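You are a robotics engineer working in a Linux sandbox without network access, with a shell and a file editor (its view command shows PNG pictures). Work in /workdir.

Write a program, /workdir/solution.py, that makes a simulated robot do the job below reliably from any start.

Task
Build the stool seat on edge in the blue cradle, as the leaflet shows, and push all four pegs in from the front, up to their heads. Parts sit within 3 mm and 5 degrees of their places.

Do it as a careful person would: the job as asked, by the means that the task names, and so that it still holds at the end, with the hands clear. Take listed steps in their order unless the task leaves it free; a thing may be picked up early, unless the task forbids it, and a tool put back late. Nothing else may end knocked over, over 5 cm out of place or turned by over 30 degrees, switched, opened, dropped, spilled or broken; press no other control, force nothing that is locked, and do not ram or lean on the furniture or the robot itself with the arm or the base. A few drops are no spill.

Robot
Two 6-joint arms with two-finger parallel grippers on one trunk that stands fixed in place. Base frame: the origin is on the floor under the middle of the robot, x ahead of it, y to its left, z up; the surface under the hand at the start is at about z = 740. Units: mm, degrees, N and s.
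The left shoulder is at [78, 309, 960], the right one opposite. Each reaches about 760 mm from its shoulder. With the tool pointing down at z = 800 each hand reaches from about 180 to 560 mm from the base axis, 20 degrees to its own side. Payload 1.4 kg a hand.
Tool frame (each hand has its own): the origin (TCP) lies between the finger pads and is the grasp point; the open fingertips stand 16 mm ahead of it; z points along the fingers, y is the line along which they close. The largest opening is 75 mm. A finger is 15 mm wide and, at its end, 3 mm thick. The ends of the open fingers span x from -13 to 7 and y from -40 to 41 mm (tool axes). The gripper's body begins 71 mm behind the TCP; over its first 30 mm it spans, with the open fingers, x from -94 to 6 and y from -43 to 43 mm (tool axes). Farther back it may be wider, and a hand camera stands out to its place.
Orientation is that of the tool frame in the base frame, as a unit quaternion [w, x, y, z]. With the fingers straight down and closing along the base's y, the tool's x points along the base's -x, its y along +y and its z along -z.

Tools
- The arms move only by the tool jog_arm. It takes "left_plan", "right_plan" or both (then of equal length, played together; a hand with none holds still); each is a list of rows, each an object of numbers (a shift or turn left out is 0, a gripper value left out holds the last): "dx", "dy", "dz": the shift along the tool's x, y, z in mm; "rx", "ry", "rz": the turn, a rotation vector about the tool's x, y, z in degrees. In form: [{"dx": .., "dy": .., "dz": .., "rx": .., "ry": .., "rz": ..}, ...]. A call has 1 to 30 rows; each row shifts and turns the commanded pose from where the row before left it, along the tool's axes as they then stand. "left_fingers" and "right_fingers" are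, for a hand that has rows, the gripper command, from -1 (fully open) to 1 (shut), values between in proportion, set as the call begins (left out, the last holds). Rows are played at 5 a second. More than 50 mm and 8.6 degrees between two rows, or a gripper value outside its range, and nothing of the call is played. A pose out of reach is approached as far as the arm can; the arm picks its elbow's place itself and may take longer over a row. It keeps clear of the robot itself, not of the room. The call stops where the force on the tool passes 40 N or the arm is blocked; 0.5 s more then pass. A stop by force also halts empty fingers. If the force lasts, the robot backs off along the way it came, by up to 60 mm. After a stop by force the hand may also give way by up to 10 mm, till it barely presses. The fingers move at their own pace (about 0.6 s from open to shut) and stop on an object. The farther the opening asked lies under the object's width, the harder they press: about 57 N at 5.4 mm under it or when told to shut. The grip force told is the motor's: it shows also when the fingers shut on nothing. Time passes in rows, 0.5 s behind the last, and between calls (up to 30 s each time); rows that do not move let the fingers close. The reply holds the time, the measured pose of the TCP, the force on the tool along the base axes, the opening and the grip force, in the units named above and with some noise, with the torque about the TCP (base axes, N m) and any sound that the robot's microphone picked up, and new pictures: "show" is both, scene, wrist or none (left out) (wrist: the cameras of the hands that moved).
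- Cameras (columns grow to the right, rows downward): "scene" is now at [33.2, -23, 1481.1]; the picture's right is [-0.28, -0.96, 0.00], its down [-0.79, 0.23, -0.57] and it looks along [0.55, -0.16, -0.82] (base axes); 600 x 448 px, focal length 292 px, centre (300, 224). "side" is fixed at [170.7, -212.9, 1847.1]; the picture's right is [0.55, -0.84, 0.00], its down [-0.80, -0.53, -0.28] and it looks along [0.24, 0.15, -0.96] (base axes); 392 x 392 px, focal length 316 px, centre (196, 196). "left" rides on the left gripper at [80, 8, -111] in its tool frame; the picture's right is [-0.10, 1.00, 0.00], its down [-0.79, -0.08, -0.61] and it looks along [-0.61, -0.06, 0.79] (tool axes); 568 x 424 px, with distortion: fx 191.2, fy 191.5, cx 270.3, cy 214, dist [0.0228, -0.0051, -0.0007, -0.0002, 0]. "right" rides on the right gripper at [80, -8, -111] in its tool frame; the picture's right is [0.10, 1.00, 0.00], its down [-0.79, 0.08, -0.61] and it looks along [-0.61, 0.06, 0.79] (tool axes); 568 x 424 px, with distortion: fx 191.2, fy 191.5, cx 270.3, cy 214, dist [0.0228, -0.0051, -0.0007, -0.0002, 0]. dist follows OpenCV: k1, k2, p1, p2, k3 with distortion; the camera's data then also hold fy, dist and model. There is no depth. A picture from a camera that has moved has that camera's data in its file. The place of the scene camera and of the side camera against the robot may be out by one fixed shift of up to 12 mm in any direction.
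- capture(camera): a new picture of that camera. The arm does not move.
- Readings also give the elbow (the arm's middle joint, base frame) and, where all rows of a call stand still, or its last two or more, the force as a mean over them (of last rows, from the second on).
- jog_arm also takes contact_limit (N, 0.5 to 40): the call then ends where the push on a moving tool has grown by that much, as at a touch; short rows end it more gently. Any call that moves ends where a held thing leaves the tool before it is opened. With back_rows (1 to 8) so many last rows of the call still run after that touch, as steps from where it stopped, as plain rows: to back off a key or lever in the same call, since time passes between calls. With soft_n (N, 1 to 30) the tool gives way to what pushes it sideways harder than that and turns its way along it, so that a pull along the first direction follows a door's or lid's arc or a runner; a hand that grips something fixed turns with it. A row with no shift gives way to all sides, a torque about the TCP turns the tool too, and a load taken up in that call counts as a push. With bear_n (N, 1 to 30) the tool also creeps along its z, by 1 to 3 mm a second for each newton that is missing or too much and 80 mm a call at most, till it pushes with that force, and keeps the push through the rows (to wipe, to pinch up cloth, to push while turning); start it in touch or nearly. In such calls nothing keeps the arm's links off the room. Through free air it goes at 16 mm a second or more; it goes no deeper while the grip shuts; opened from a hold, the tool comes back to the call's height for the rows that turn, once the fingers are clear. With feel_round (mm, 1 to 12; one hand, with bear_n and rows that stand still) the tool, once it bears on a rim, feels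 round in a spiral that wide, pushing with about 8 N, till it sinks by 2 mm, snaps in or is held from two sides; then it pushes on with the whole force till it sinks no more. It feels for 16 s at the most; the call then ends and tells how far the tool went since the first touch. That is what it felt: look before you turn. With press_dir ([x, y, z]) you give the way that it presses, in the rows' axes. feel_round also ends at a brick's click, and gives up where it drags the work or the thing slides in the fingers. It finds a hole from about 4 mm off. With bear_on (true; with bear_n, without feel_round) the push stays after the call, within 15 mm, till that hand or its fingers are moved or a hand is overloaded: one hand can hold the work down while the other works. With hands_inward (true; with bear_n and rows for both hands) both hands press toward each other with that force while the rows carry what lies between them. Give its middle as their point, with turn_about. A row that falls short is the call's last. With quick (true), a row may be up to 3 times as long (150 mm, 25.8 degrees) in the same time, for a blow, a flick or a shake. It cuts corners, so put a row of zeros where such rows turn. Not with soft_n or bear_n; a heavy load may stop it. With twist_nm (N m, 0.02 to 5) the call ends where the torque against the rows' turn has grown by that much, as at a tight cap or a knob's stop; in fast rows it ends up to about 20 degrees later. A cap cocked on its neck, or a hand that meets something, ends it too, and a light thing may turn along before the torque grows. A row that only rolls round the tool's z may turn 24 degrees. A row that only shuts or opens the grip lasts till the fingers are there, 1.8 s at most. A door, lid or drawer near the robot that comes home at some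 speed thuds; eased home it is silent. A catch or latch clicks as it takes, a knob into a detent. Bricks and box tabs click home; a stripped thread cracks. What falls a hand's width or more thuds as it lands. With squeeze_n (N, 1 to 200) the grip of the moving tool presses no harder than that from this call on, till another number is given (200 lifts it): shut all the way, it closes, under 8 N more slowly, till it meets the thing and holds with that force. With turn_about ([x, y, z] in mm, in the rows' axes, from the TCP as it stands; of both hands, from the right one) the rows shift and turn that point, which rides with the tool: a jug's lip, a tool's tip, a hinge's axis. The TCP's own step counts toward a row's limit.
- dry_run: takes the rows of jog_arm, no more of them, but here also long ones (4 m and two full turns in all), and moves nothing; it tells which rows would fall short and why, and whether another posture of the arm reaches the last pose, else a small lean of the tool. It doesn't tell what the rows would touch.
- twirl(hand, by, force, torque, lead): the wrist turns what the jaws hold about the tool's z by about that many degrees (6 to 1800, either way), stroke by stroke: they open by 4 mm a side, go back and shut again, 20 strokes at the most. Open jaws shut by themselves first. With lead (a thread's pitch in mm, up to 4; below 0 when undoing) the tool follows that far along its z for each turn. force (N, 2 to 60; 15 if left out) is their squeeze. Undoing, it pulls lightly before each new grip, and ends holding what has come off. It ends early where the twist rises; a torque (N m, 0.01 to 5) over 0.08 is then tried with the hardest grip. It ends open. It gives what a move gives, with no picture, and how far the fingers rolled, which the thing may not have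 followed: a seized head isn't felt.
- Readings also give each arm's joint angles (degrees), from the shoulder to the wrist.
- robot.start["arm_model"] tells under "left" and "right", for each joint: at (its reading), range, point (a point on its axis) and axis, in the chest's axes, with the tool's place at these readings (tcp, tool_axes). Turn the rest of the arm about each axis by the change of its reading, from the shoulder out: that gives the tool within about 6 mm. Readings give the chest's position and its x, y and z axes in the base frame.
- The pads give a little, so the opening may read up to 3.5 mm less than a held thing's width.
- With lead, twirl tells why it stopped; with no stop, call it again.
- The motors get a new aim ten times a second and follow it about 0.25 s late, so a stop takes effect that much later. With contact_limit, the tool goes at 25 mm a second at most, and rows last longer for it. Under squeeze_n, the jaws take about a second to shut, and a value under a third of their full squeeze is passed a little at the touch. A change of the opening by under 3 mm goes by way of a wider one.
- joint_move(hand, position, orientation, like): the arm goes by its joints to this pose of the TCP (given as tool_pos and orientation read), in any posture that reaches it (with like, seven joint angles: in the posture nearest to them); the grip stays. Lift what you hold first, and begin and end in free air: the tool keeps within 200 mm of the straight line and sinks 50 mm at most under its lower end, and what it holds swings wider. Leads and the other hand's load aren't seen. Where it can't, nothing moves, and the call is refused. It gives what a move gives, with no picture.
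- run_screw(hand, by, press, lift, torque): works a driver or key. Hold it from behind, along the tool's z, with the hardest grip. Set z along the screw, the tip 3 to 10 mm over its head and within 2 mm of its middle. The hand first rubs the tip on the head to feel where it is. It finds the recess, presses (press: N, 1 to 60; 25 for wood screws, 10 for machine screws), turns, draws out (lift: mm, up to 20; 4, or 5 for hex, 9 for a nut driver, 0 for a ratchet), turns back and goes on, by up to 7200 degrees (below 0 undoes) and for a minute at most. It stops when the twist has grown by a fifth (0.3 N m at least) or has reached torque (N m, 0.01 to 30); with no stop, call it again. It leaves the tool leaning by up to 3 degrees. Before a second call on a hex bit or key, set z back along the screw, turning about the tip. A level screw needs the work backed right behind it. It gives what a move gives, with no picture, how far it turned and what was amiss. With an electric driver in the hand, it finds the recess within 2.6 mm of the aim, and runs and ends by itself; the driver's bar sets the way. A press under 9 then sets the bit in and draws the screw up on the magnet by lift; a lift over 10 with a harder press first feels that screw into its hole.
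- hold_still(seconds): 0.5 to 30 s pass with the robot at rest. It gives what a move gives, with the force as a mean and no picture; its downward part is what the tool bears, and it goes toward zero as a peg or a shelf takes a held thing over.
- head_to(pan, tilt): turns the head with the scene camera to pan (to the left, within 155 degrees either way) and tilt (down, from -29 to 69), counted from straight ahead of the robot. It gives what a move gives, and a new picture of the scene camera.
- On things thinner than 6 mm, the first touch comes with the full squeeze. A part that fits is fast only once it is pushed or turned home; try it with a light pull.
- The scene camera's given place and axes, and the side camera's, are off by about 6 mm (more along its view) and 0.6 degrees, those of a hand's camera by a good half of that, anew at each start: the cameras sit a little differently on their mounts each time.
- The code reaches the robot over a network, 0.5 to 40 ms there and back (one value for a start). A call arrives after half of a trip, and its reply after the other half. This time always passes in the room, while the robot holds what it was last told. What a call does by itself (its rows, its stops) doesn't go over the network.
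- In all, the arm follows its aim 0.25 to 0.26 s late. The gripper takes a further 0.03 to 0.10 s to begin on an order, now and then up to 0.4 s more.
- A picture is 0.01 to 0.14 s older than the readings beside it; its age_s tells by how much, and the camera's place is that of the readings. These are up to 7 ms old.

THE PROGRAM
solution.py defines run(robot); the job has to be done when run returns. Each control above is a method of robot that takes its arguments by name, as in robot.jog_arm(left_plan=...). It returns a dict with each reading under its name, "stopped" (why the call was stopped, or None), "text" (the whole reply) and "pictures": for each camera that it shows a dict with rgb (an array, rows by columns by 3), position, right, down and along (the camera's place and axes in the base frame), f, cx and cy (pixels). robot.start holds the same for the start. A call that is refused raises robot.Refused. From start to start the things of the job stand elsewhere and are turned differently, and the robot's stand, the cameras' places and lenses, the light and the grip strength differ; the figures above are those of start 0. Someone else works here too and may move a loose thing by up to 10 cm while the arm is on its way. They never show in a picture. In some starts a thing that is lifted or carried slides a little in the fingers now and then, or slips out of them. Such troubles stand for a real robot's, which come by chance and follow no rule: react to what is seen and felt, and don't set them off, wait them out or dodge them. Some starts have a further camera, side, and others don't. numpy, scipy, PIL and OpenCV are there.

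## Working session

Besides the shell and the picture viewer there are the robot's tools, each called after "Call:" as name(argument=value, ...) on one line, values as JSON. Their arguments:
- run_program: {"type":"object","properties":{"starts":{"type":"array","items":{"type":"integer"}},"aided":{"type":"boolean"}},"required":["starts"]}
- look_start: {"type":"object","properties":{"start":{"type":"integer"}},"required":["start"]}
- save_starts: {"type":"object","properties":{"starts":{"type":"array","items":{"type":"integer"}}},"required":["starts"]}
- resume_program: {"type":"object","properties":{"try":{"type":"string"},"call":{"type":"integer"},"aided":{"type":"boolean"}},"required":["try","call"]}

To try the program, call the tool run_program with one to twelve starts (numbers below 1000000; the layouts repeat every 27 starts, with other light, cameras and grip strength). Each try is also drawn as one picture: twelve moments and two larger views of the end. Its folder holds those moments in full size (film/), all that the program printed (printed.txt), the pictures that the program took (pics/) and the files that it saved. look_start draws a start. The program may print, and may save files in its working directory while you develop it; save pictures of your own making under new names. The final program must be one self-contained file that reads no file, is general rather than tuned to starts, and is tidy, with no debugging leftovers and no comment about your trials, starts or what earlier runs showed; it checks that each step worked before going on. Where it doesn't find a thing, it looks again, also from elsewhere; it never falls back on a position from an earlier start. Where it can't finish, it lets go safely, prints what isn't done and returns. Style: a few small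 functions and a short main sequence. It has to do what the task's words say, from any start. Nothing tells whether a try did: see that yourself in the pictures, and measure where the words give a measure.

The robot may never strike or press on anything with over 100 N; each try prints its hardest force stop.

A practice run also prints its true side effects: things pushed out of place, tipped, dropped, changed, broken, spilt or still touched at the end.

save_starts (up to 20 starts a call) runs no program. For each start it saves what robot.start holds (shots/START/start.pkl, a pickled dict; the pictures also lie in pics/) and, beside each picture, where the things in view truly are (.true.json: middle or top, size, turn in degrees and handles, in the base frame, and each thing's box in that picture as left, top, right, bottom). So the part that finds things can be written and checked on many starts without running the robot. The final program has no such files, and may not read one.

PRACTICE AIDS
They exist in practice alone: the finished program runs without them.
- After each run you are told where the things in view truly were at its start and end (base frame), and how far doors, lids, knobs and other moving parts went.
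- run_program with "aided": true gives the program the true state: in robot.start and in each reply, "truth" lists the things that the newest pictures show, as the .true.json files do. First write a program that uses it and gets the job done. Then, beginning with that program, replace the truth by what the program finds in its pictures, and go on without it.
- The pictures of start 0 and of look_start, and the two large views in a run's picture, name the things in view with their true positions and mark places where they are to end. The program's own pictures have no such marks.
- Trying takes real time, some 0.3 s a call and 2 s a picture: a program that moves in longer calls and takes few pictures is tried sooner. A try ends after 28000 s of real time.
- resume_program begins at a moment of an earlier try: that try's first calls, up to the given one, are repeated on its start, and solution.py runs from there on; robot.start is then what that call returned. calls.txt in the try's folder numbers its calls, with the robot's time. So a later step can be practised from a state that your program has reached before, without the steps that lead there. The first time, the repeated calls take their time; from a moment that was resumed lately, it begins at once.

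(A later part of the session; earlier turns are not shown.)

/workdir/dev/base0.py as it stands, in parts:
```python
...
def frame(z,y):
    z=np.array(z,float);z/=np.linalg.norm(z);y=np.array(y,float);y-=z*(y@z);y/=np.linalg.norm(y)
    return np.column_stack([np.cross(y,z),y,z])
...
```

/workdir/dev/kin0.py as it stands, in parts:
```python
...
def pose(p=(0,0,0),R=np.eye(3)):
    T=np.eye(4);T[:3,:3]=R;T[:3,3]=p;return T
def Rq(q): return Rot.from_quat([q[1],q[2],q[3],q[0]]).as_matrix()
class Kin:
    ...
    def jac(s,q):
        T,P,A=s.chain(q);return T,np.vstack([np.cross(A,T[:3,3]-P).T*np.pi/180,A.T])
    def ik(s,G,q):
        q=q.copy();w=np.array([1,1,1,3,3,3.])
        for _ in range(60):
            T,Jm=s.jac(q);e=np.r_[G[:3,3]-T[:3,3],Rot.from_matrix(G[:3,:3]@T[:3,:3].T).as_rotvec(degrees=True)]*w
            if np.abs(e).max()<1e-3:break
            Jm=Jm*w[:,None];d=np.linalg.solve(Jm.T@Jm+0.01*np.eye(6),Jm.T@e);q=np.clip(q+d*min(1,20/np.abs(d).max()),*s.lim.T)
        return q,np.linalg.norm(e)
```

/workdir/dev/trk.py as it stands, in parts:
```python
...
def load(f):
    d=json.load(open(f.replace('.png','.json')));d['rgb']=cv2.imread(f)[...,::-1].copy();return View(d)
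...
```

View /workdir/tmp/m.png

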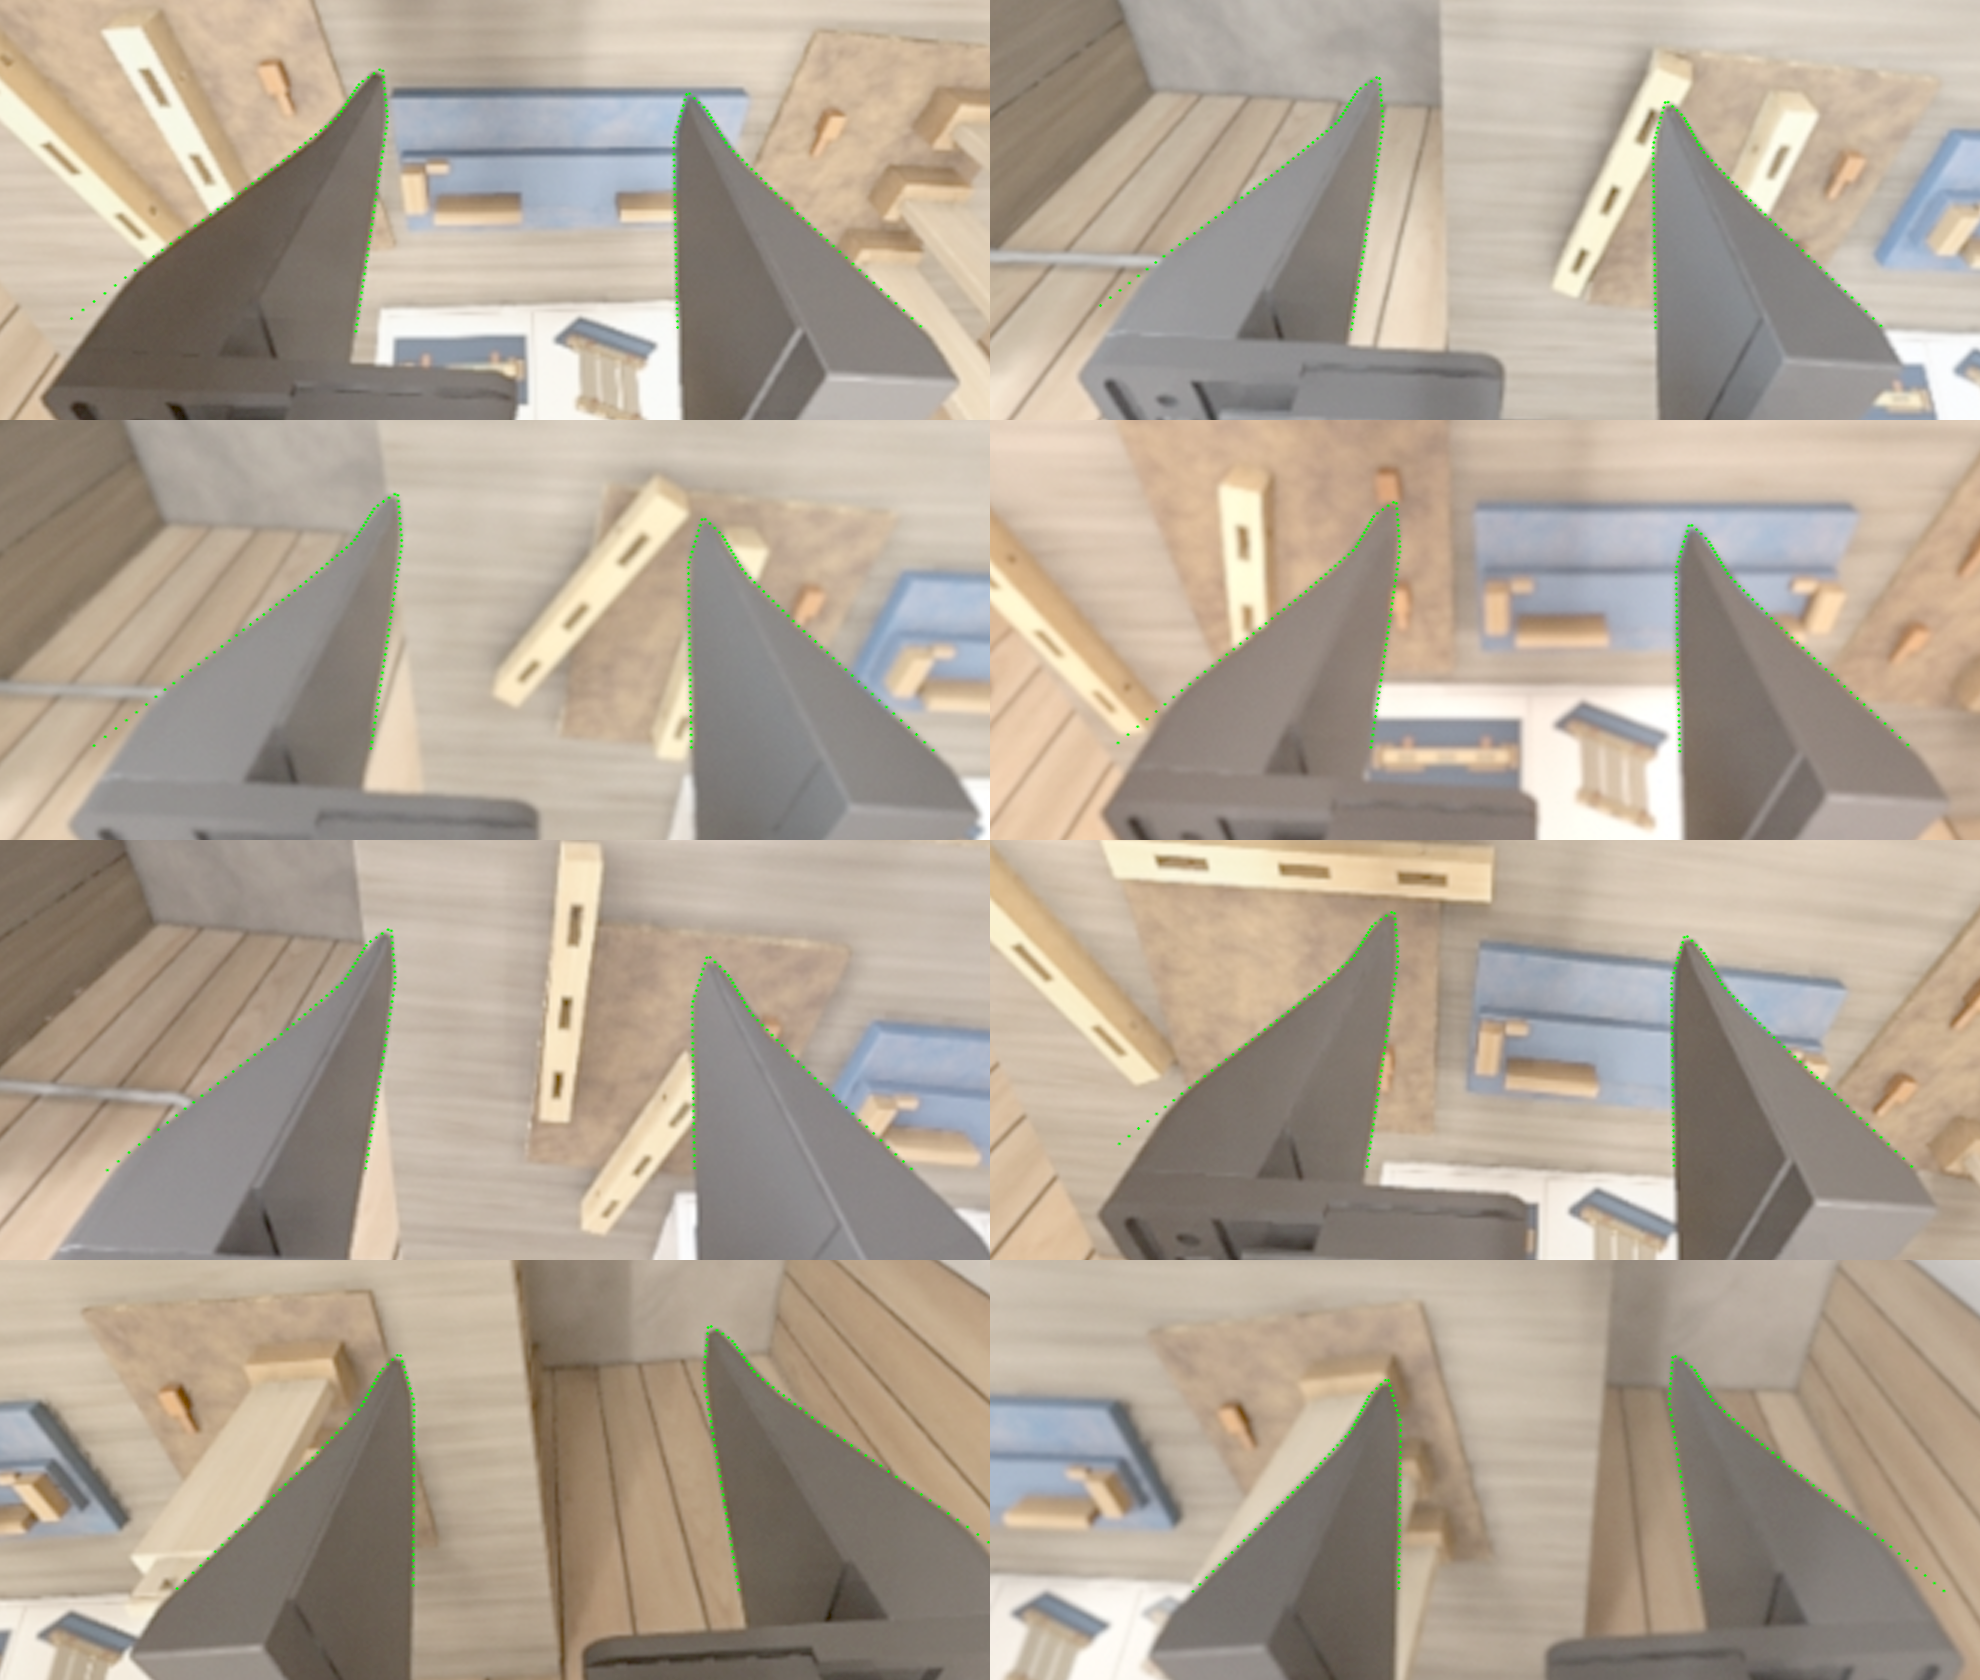

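```bash
cd /workdir
python3 - <<'E'
import sys,pickle; sys.path[:0]=['dev','tmp']
from kin0 import *
np.set_printoptions(suppress=True,precision=2,linewidth=170)
for run,s in(('008_start9',9),('008_start8',8),('006_start9',9)):
    L=pickle.load(open(f'runs/{run}/log.pkl','rb'));st=pickle.load(open(f'shots/{s}/start.pkl','rb'))
    K=Kin(st,'right');X=[];Y=[]
    for o in L:
        if o.get('hand')!='right': continue
        q=o.get('q',o.get('qm'));T,Jm=K.jac(q);tau=Jm[:3].T@np.array(o['right_ft_force'])*180/np.pi/1000+Jm[3:].T@np.array(o['right_torque'])
        X.append(np.radians(o['qc']-q));Y.append(tau)
    X,Y=np.array(X),np.array(Y)
    print(run,len(X))
    for j in range(6):
        p=np.polyfit(X[:,j],Y[:,j],1);print('  ',j,p,np.std(Y[:,j]-np.polyval(p,X[:,j])).round(3),'zero at deg',np.degrees(-p[1]/p[0]).round(2))
st=pickle.load(open('shots/9/start.pkl','rb'));print({k:v for k,v in st.items() if k not in('pictures','text')})
print([ (round(p['left']['f']),round(p['scene']['f'])) for p in (pickle.load(open(f'shots/{s}/start.pkl','rb'))['pictures'] for s in range(27))])
print([ np.round(pickle.load(open(f'shots/{s}/start.pkl','rb'))['right_tool_pos']).tolist() for s in range(0,27,2)])
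print([ np.round(pickle.load(open(f'shots/{s}/start.pkl','rb'))['head pan, tilt']).tolist() for s in range(0,27,2)])
E
```

```text
008_start9 142
   0 [-109.48   -0.13] 0.348 zero at deg -0.07
   1 [14.37  0.12] 0.355 zero at deg -0.5
   2 [-98.14  -0.59] 0.677 zero at deg -0.35
   3 [42.13  0.05] 0.442 zero at deg -0.06
   4 [28.12  0.  ] 0.134 zero at deg -0.0
   5 [-15.25   0.  ] 0.062 zero at deg 0.01
008_start8 142
   0 [-131.83   -0.07] 0.359 zero at deg -0.03
   1 [8.15 0.27] 0.279 zero at deg -1.88
   2 [-90.54  -0.16] 0.421 zero at deg -0.1
   3 [47.51  0.32] 0.375 zero at deg -0.38
   4 [22.83 -0.01] 0.134 zero at deg 0.02
   5 [-16.74   0.02] 0.063 zero at deg 0.05Traceback (most recent call last):
  File "<stdin>", line 9, in <module>
  File "/workdir/dev/kin0.py", line 20, in jac
    T,P,A=s.chain(q);return T,np.vstack([np.cross(A,T[:3,3]-P).T*np.pi/180,A.T])
          ~~~~~~~^^^
  File "/workdir/dev/kin0.py", line 14, in chain
    Rs=Rot.from_rotvec(s.ax*(q-s.q0)[:,None],degrees=True).as_matrix()
                             ~^~~~~
TypeError: unsupported operand type(s) for -: 'NoneType' and 'float'
```

```bash
cd /workdir; python3 - <<'E'
import sys,pickle; sys.path[:0]=['dev','tmp']
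from kin0 import *
np.set_printoptions(suppress=True,precision=2,linewidth=170)
L=pickle.load(open(f'runs/006_start9/log.pkl','rb'));print(L[3].keys())
st=pickle.load(open(f'shots/9/start.pkl','rb'))
K=Kin(st,'right');X=[];Y=[];Y2=[]
for o in L:
    if o.get('hand')!='right' or 'qc' not in o: continue
    q=K.ik(pose(o['right_tool_pos'],Rq(o['right_orientation'])),np.array(o['right_joint angles'])[J])[0]
    T,Jm=K.jac(q);a=Jm[:3].T@np.array(o['right_ft_force'])*180/np.pi/1000;b=Jm[3:].T@np.array(o['right_torque'])
    if np.abs(o['qc']-q).max()<3: X.append(np.radians(o['qc']-q));Y.append(a+b);Y2.append(a-b)
X,Y,Y2=np.array(X),np.array(Y),np.array(Y2);X1=np.c_[X,np.ones(len(X))]
for y in(Y,Y2):
    C=np.linalg.lstsq(X1,y,rcond=None)[0];print(len(X));print(C.T,(y-X1@C).std(0))
print({k:v for k,v in st.items() if k not in('pictures','text')})
S=[pickle.load(open(f'shots/{s}/start.pkl','rb')) for s in range(27)]
print([(round(p['pictures']['left']['f']),round(p['pictures']['scene']['f'])) for p in S])
print([np.round(p['right_tool_pos']).tolist() for p in S[::2]])
print([np.round(p['head pan, tilt']).tolist() for p in S[::2]])
E
```

```text
dict_keys(['stopped', 'text', 't', 'left_tool_pos', 'left_orientation', 'left_ft_force', 'left_torque', 'left_width', 'left_gripper_force', 'left_joint angles', 'left_elbow', 'right_tool_pos', 'right_orientation', 'right_ft_force', 'right_torque', 'right_width', 'right_gripper_force', 'right_joint angles', 'right_elbow', "right joints allow a turn about the tool's z of", 'chest position', 'chest axes', 'head pan, tilt', 'pictures', 'qc', 'hand'])
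50
[[-45.32 -13.43 -12.47   6.18   5.76  -3.9   -0.13]
 [-32.32  20.4   -7.19   6.25  -3.4   -6.03   0.21]
 [-60.47  80.49  -8.79   5.97  -0.02 -15.69   0.1 ]
 [-42.18  73.37   4.76   0.48   0.08 -14.46   0.18]
 [ 19.22   6.54   5.52  -3.59  -8.71   3.13   0.04]
 [ -2.97  -4.04  -0.93   3.95   2.45  -5.68   0.  ]] [0.43 0.67 0.82 0.66 0.18 0.12]
50
[[-44.67 -13.82 -14.62   4.73   1.31 -10.64  -0.15]
 [-38.4   21.65  -2.35  16.49  -3.69  -8.08   0.2 ]
 [-66.55  81.74  -3.95  16.21  -0.32 -17.74   0.09]
 [-48.26  74.63   9.59  10.72  -0.22 -16.51   0.17]
 [ 17.77   6.73   6.86  -3.25   1.52   2.56   0.07]
 [ -5.14  -2.93  -0.33   4.04   3.4    1.91   0.01]] [0.44 0.69 0.85 0.69 0.18 0.15]
{'stopped': None, 't': 0.0, 'left_tool_pos': [260.6, 460.7, 995.4], 'left_orientation': [-0.016, -0.008, 1.0, -0.001], 'left_ft_force': [0.6, 0.5, 1.3], 'left_torque': [-0.01, -0.01, 0.0], 'left_width': 75.1, 'left_gripper_force': 0.1, 'left_joint angles': [-33.0, 6.0, 0.0, 95.1, 80.5, 90.8, -32.0], 'left_elbow': [101.7, 327.3, 1223.3], 'right_tool_pos': [264.3, -465.5, 994.1], 'right_orientation': [-0.004, 0.008, 1.0, 0.0], 'right_ft_force': [0.1, 0.5, -0.2], 'right_torque': [0.0, 0.01, 0.02], 'right_width': 75.1, 'right_gripper_force': 0.0, 'right_joint angles': [-33.6, 6.1, 0.0, 95.0, 79.2, 90.3, -32.7], 'right_elbow': [98.7, -324.6, 1222.8], 'chest position': [-0.2, -0.1, 960.0], 'chest axes': [[1.0, -0.0004, 0.0], [0.0004, 1.0, 0.0], [0.0, 0.0, 1.0]], 'head pan, tilt': [-0.1, 58.1], 'arm_model': {'left': {'at': [-32.96, 6.02, 0.0, 95.12, 80.46, 90.85, -31.99], 'range': [[-148.0, 173.0], [-88.0, 118.0], [0.0, 0.0], [2.0, 175.0], [-88.0, 88.0], [2.0, 178.0], [-118.0, 118.0]], 'point': [[60.0, 300.0, -40.9], [76.8, 310.9, 0.0], [76.8, 310.9, 0.0], [100.0, 325.9, 262.5], [311.5, 463.0, 274.1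], [342.8, 483.4, 199.0], [308.6, 461.8, 164.8]], 'axis': [[0.0, 0.0, -1.0], [-0.544, 0.8391, 0.0], [0.0, 0.0, 0.0], [-0.544, 0.8391, 0.0], [-0.544, 0.8391, 0.0], [0.8388, 0.5438, -0.0279], [0.0315, 0.0028, 0.9995]], 'slides': [False, False, False, False, False, False, False], 'tcp': [260.5, 460.7, 35.3], 'tool_axes': [[-0.9994, -0.0166, 0.0315], [-0.0167, 0.9999, -0.0023], [-0.0315, -0.0028, -0.9995]]}, 'right': {'at': [-33.62, 6.11, 0.0, 94.99, 79.21, 90.25, -32.75], 'range': [[-148.0, 173.0], [-88.0, 118.0], [0.0, 0.0], [2.0, 175.0], [-88.0, 88.0], [2.0, 178.0], [-118.0, 118.0]], 'point': [[60.0, -300.0, -40.9], [76.7, -311.1, 0.0], [76.7, -311.1, 0.0], [100.1, -326.6, 262.5], [309.9, -466.1, 274.2], [342.4, -487.8, 200.0], [309.3, -465.9, 164.9]], 'axis': [[0.0, 0.0, 1.0], [0.5537, 0.8327, 0.0], [0.0, 0.0, 0.0], [0.5537, 0.8327, 0.0], [0.5537, 0.8327, 0.0], [-0.8327, 0.5537, 0.0053], [-0.0068, -0.0007, -1.0]], 'slides': [False, False, False, False, False, False, False], 'tcp': [264.4, -465.4, 34.2], 'tool_axes': [[-0.9999, 0.0152, 0.0068], [0.0152, 0.9999, -0.0008], [-0.0068, -0.0007, -1.0]]}}}
[(191, 292), (191, 272), (191, 258), (191, 285), (191, 251), (191, 238), (191, 274), (191, 248), (191, 284), (191, 270), (191, 232), (191, 270), (191, 295), (191, 301), (191, 273), (191, 300), (191, 230), (191, 295), (191, 306), (191, 244), (191, 246), (191, 239), (191, 228), (191, 271), (191, 247), (191, 227), (191, 225)]
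[[286.0, -171.0, 1026.0], [307.0, -133.0, 999.0], [297.0, -402.0, 994.0], [306.0, -137.0, 998.0], [274.0, -442.0, 996.0], [254.0, -473.0, 996.0], [306.0, -129.0, 998.0], [262.0, -88.0, 998.0], [256.0, -469.0, 996.0], [268.0, -453.0, 995.0], [305.0, -134.0, 999.0], [285.0, -426.0, 995.0], [305.0, -135.0, 999.0], [290.0, -412.0, 995.0]]
[[-16.0, 55.0], [-7.0, 58.0], [10.0, 58.0], [-1.0, 51.0], [-0.0, 63.0], [6.0, 51.0], [-5.0, 48.0], [-8.0, 58.0], [-4.0, 58.0], [2.0, 56.0], [-1.0, 54.0], [11.0, 55.0], [-5.0, 60.0], [10.0, 66.0]]
```

```bash
mkdir -p /workdir/src; cd /workdir/src
cat > a_geometry.py <<'E'
"""Builds the stool seat on edge in the cradle: rail, three slats, top rail, four pegs.

Every part is found and tracked by fitting the edges of its model to the camera pictures. The
arms are soft and their readings inexact, so each arm is calibrated on the cradle as it works,
and every part is lined up by sight before it is pushed home. Units: mm, degrees, N.
"""
import itertools

import cv2
import numpy as np
from numpy.linalg import inv, norm, solve
from scipy.spatial import ConvexHull, cKDTree
from scipy.spatial.transform import Rotation

RNG = np.random.default_rng(0)
EYE = np.eye(4)
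UP = np.array([0., 0., 1.])
SIDES = (-1, 1)


class Setback(Exception):
    """A step did not work out; the job goes on from what the cameras then show."""


# ---------------------------------------------------------------- poses

def pose(position=(0, 0, 0), axes=EYE[:3, :3]):
    T = np.eye(4)
    T[:3, :3], T[:3, 3] = axes, position
    return T


def twist(v):
    """The pose of a shift v[:3] and a rotation vector v[3:]."""
    return pose(v[:3], cv2.Rodrigues(np.radians(np.array(v[3:], float)))[0])


def untwist(T):
    return np.r_[T[:3, 3], Rotation.from_matrix(T[:3, :3]).as_rotvec(degrees=True)]


def shift(x=0, y=0, z=0):
    return pose((x, y, z))


def turn(x=0, y=0, z=0):
    return twist((0, 0, 0, x, y, z))


def apply(T, points):
    return np.asarray(points, float) @ T[:3, :3].T + T[:3, 3]


def adjoint(T):
    """Turns small twists in the frame T into twists in the frame that T is given in."""
    A = np.zeros((6, 6))
    A[:3, :3] = A[3:, 3:] = T[:3, :3]
    A[:3, 3:] = np.radians(np.cross(T[:3, 3], T[:3, :3].T).T)
    return A


def spread(*sigmas):
    """The covariance of a twist, from six deviations or one for shifts and one for turns."""
    return np.diag(np.repeat(np.square(sigmas, dtype=float), 6 // len(sigmas)))


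def box(x0, x1, y0, y1, z0, z1):
    return list(itertools.product((x0, x1), (y0, y1), (z0, z1)))
E
cat > b_shapes.py <<'E'


# ---------------------------------------------------------------- models of the things

class Shape:
    """Convex solids and flat marks, with points sampled along their edges."""

    def __init__(self, solids, marks=(), spacing=2.5):
        solids = [np.array(corners, float) for corners in solids]
        self.bounds = np.array([(v.min(0), v.max(0)) for v in solids])
        self.hulls, edges = [], []
        for v in solids:
            planes = ConvexHull(v).equations
            planes = planes[np.unique(planes.round(4) + 0., axis=0, return_index=True)[1]]
            on = np.abs(v @ planes[:, :3].T + planes[:, 3]) < 1e-3
            self.hulls.append(planes)
            edges += [(v[i], v[j], planes[on[i] & on[j]]) for i in range(len(v)) for j in range(i)
                      if (on[i] & on[j]).sum() == 2]
        for line, normal in marks:
            line, plane = np.array(line, float), np.r_[normal, -np.dot(normal, line[0])]
            edges += [(a, b, np.array([plane, plane])) for a, b in zip(line, line[1:])]
        samples = [(a + (b - a) * (k + .5) / n, (b - a) / n, faces, number)
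                   for number, (a, b, faces) in enumerate(edges)
                   for n in [int(norm(b - a) / spacing)] for k in range(n)]
        self.points, self.steps, self.faces, self.edge = map(np.array, zip(*samples))
        bend = (self.faces[:, 0, :3] * self.faces[:, 1, :3]).sum(1)
        self.blunt = (bend > .5) & (bend < .9999)

    def hides(self, eye, points):
        """Which of the points the solids hide from the eye."""
        hidden = np.zeros(len(points), bool)
        for planes in self.hulls:
            rate = (points - eye) @ planes[:, :3].T + 1e-9
            t = -(planes[:, :3] @ eye + planes[:, 3] + .3) / rate
            hidden |= np.where(rate < 0, t, 0).max(1) < np.where(rate > 0, t, 1).min(1).clip(None, 1)
        return hidden


def opening(axis, level, centre, half):
    """The rim of a rectangular hole in the face that lies at that level along the axis."""
    rim = np.array([(-1, -1), (1, -1), (1, 1), (-1, 1), (-1, -1)]) * half + centre
    return np.insert(rim.astype(float), axis, level, axis=1), np.sign(level) * np.eye(3)[axis]


def tapered(axis, *sections):
    """The corners of a bar along the axis; a section is its level and two half widths."""
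    return [np.insert(np.array([a * u, b * v], float), axis, level)
            for level, u, v in sections for a in SIDES for b in SIDES]


def cradle_solids():
    solids = [box(-70, 67, -140, 140, 0, 16.4), box(-23.4, 29, -135, 135, 16.4, 29)]
    for s in SIDES:
        solids.append([(x, s * y, z) for y in (40.4, 110.8) for x, z in
                       ((13.6, 29), (24.3, 29), (24.3, 55.3), (16.6, 55.3), (13.6, 52.3))])
        solids.append([(x, s * y, z) for x in (-18.9, 20.9) for y, z in
                       ((116.8, 29), (134.1, 29), (134.1, 45.5), (120.8, 45.5), (116.8, 42.5))])
        solids.append([(x, s * y, z) for y in (98.8, 115.2) for x, z in
                       ((-12.1, 29), (-21.9, 29), (-21.9, 36.3), (-14.1, 36.3), (-12.1, 34.3))])
    return solids


# In the cradle's axes: x from the front to the back, y along the rails, z up.
PITCH = 72
CRADLE = Shape(cradle_solids(), spacing=3)
RAIL = Shape([box(-12, 12, -115, 115, -15, 15)],
             [opening(2, 15 * s, (0, y), (4.25, 15.25)) for s in SIDES for y in (-PITCH, 0, PITCH)]
             + [opening(0, 12 * s, (y, 0), (3.4, 3.4)) for s in SIDES for y in (-PITCH, PITCH)], 2)
SLAT = Shape([box(-7, 7, -27, 27, -79.5, 79.5)]
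             + [tapered(2, (79.5 * s, 4, 15), (106 * s, 4, 15), (109 * s, 2.25, 13.25)) for s in SIDES],
             [opening(0, 4 * s, (0, z), (3.65, 3.65)) for s in SIDES for z in (-95, 95)], 1.5)
PEG = Shape([box(-22.5, -.7, -6.8, 6.8, -6.8, 6.8), tapered(0, (-.7, 3, 3), (19.5, 3, 3), (22.5, 1.5, 1.5))],
            spacing=1)
SOCKET = Shape([box(-15, 15, -33, 33, -110, -80)])
FLIPS = [EYE, turn(x=180), turn(y=180), turn(z=180)]
SYMMETRIES = {RAIL: FLIPS, SLAT: FLIPS, PEG: [turn(x=a) for a in (0, 90, 180, 270)]}

# In the tool's axes; a finger's y counts from its pad.
FINGER_OUTLINE = np.array([(-62, 3.7, -40), (-6.5, -.5, 14), (6.9, .2, 16), (4, 5.1, 13),
                           (4, 6.35, -2), (3, 13.2, -18), (2, 25.8, -45)])
FINGER_SECTIONS = np.array([(16, -7, 6, 3), (-2, -23, 5, 6.5), (-45, -66, 3, 26), (-68, -86, 2, 31)])
FINGERS = [Shape([[(x, s * y, z) for z, x0, x1, thick in FINGER_SECTIONS for x in (x0, x1) for y in (0, thick)]],
                 spacing=20) for s in SIDES]
PALM = Shape([box(-94, 6, -45, 45, -101, -62), box(-76, -12, -32, 32, -170, -101)], spacing=20)
E
cat > c_tracker.py <<'E'


# ---------------------------------------------------------------- fitting models to pictures

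class View:
    """A picture, its camera's pose T and the bodies that are known to block its sight."""

    def __init__(self, picture):
        self.image = picture['rgb'].astype(np.float32) / 255
        axes = np.column_stack([picture[key] for key in ('right', 'down', 'along')])
        self.T = pose(picture['position'], Rotation.from_matrix(axes).as_matrix())
        self.focal = np.array([picture['f'], picture.get('fy', picture['f'])])
        self.centre = np.array([picture['cx'], picture['cy']])
        self.distortion = picture.get('dist', [0] * 5)
        self.blockers = []

    def project(self, points):
        p = apply(inv(self.T), points)
        depth = np.maximum(p[..., 2], 1e-3)
        x, y = p[..., 0] / depth, p[..., 1] / depth
        k1, k2, p1, p2, k3 = self.distortion
        r = np.minimum(x * x + y * y, 4.5)
        g = 1 + r * (k1 + r * (k2 + r * k3))
        return np.stack([x * g + 2 * p1 * x * y + p2 * (r + 2 * x * x),
                         y * g + 2 * p2 * x * y + p1 * (r + 2 * y * y)], -1) * self.focal + self.centre

    def frames(self, pixels):
        return ((pixels > 3) & (pixels < np.array(self.image.shape[1::-1]) - 4)).all(-1)


def outline(view, bodies, others):
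    """The bodies' visible edge points, with their pixels, normals in the picture and weights."""
    eye, found = view.T[:3, 3], []
    for number, (shape, T) in enumerate(bodies):
        facing = shape.faces @ np.r_[apply(inv(T), eye), 1] > 0
        keep = facing.any(1) & ~(facing.all(1) & shape.blunt)
        found.append((apply(T, shape.points[keep]), shape.steps[keep] @ T[:3, :3].T, shape.edge[keep] + 1000 * number))
    points, steps, edge = map(np.concatenate, zip(*found))
    seen = view.frames(view.project(points))
    for shape, T in [*bodies, *others, *view.blockers]:
        back = inv(T)
        seen[seen] = ~shape.hides(apply(back, eye), apply(back, points[seen]))
    points, steps, edge = points[seen], steps[seen], edge[seen]
    pixels = view.project(points)
    along = view.project(points + steps / 2) - view.project(points - steps / 2)
    length = norm(along, axis=1) + 1e-9
    normals, weights = along[:, ::-1] * [-1, 1] / length[:, None], np.minimum(length / 3, 1.3)
    a, b = cKDTree(pixels).query_pairs(4, output_type='ndarray').T
    blurred = ((edge[a] != edge[b]) & (np.abs((normals[a] * normals[b]).sum(1)) > .8)
               & (np.abs(((pixels[a] - pixels[b]) * normals[a]).sum(1)) < 2.2))
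    weights[np.r_[a[blurred], b[blurred]]] *= .25
    return points, pixels, normals, weights


def nearest_edges(view, pixels, normals, reach):
    """For each half-pixel offset along each normal: the nearest edge in the picture and its strength."""
    offsets = np.arange(-reach - 1.5, reach + 1.6, .5)
    profile = 0
    for aside in (-1.2, 0, 1.2):
        spots = (pixels + aside * normals[:, ::-1] * [-1, 1])[:, None] + offsets[:, None] * normals[:, None]
        profile += cv2.remap(view.image, spots.astype(np.float32), None, cv2.INTER_CUBIC,
                             borderMode=cv2.BORDER_REPLICATE) / 3
    change = profile[:, 4:] - profile[:, :-4]
    slope = norm(change - .5 * change.mean(2, keepdims=True), axis=2)
    a, b, c, offsets = slope[:, :-2], slope[:, 1:-1], slope[:, 2:], offsets[3:-3]
    contrast = 14.3 * b / (profile[:, 3:-3].mean(2) + .05)
    peak = (b >= a) & (b > c) & (contrast > .3)
    place = np.where(peak, offsets + .25 * (a - c) / np.minimum(a - 2 * b + c, -1e-9), 1e3)
    strength = np.where(peak, contrast ** 2 / (contrast ** 2 + 1), 0)
    rows, index = np.arange(len(pixels))[:, None], np.arange(len(offsets))
    below = np.maximum.accumulate(np.where(peak, index, 0), 1)
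    above = np.minimum.accumulate(np.where(peak, index, index[-1])[:, ::-1], 1)[:, ::-1]
    pull = [strength[rows, i] / (1 + (place[rows, i] - offsets) ** 2) for i in (below, above)]
    best = np.where(pull[0] > pull[1], below, above)
    return place[rows, best], strength[rows, best]


class Fit:
    """The motion that lays bodies on their edges in a view, given its covariance in some frame.

    move: that motion, in the world; twist and cov: the same in the frame, and what is left unsure;
    weight: how much edge should be visible; quality: the share of it that was found.
    """

    def __init__(self, view, bodies, frame, cov, others=(), guesses=200):
        basis, u = np.linalg.cholesky(cov), np.zeros(6)
        self.quality, self.weight, information = 0, 0, np.eye(6)
        for count, scale in ((guesses, 1), (guesses // 5 + 1, .25), (1, 0), (1, 0)):
            move = frame @ twist(basis @ u) @ inv(frame)
            points, pixels, normals, weights = outline(view, [(s, move @ T) for s, T in bodies], others)
            if len(points) < 8:
                break
            self.weight = weights.sum()
            if count > 1 and len(points) > 400:
                some = RNG.choice(len(points), 400, replace=False)
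                points, pixels, normals, weights = points[some], pixels[some], normals[some], weights[some]
            nudged = [view.project(points + .01 * (b[:3] + np.cross(np.radians(b[3:]), points)))
                      for b in (adjoint(shift(*(move @ frame)[:3, 3] - frame[:3, 3]) @ frame) @ basis).T]
            J = 100 * ((np.array(nudged) - pixels) * normals).sum(2).T
            tries = RNG.normal(size=(count, 6)) * scale * (np.arange(count) > 0)[:, None]
            reach = int(np.clip(4 + 2.5 * scale * np.percentile(norm(J, axis=1), 80), 4, 45))
            u, self.quality, information = descend(u, tries, J, weights, *nearest_edges(view, pixels, normals, reach))
        self.twist, self.cov = basis @ u, basis @ inv(information) @ basis.T
        self.move = frame @ twist(self.twist) @ inv(frame)


def descend(u, tries, J, weights, place, strength):
    """Robust least squares from many starting points at once; gives the best of them."""
    rows, middle = np.arange(len(J)), place.shape[1] // 2
    JJ = (J[:, :, None] * J[:, None]).reshape(len(J), -1)
    for width in (4, 3, 2.5, 2, 1.5, 1.2, 1, .8, .8) if len(tries) > 1 else (.8, .7, .6, .6):
        offsets = tries @ J.T
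        i = np.clip(np.rint(2 * offsets) + middle, 0, 2 * middle).astype(int)
        miss = place[rows, i] - offsets
        match = weights * strength[rows, i] / (1 + (miss / width) ** 2)
        w = match / (width ** 2 + miss ** 2)
        information = (w @ JJ).reshape(-1, 6, 6) + np.eye(6)
        tries = tries + solve(information, ((w * miss) @ J - tries - u)[..., None])[..., 0]
    best = np.argmax(match.sum(1) - .5 * ((tries + u) ** 2).sum(1))
    return u + tries[best], match[best].sum() / weights.sum(), information[best]
E
```

```text
(no output)
```

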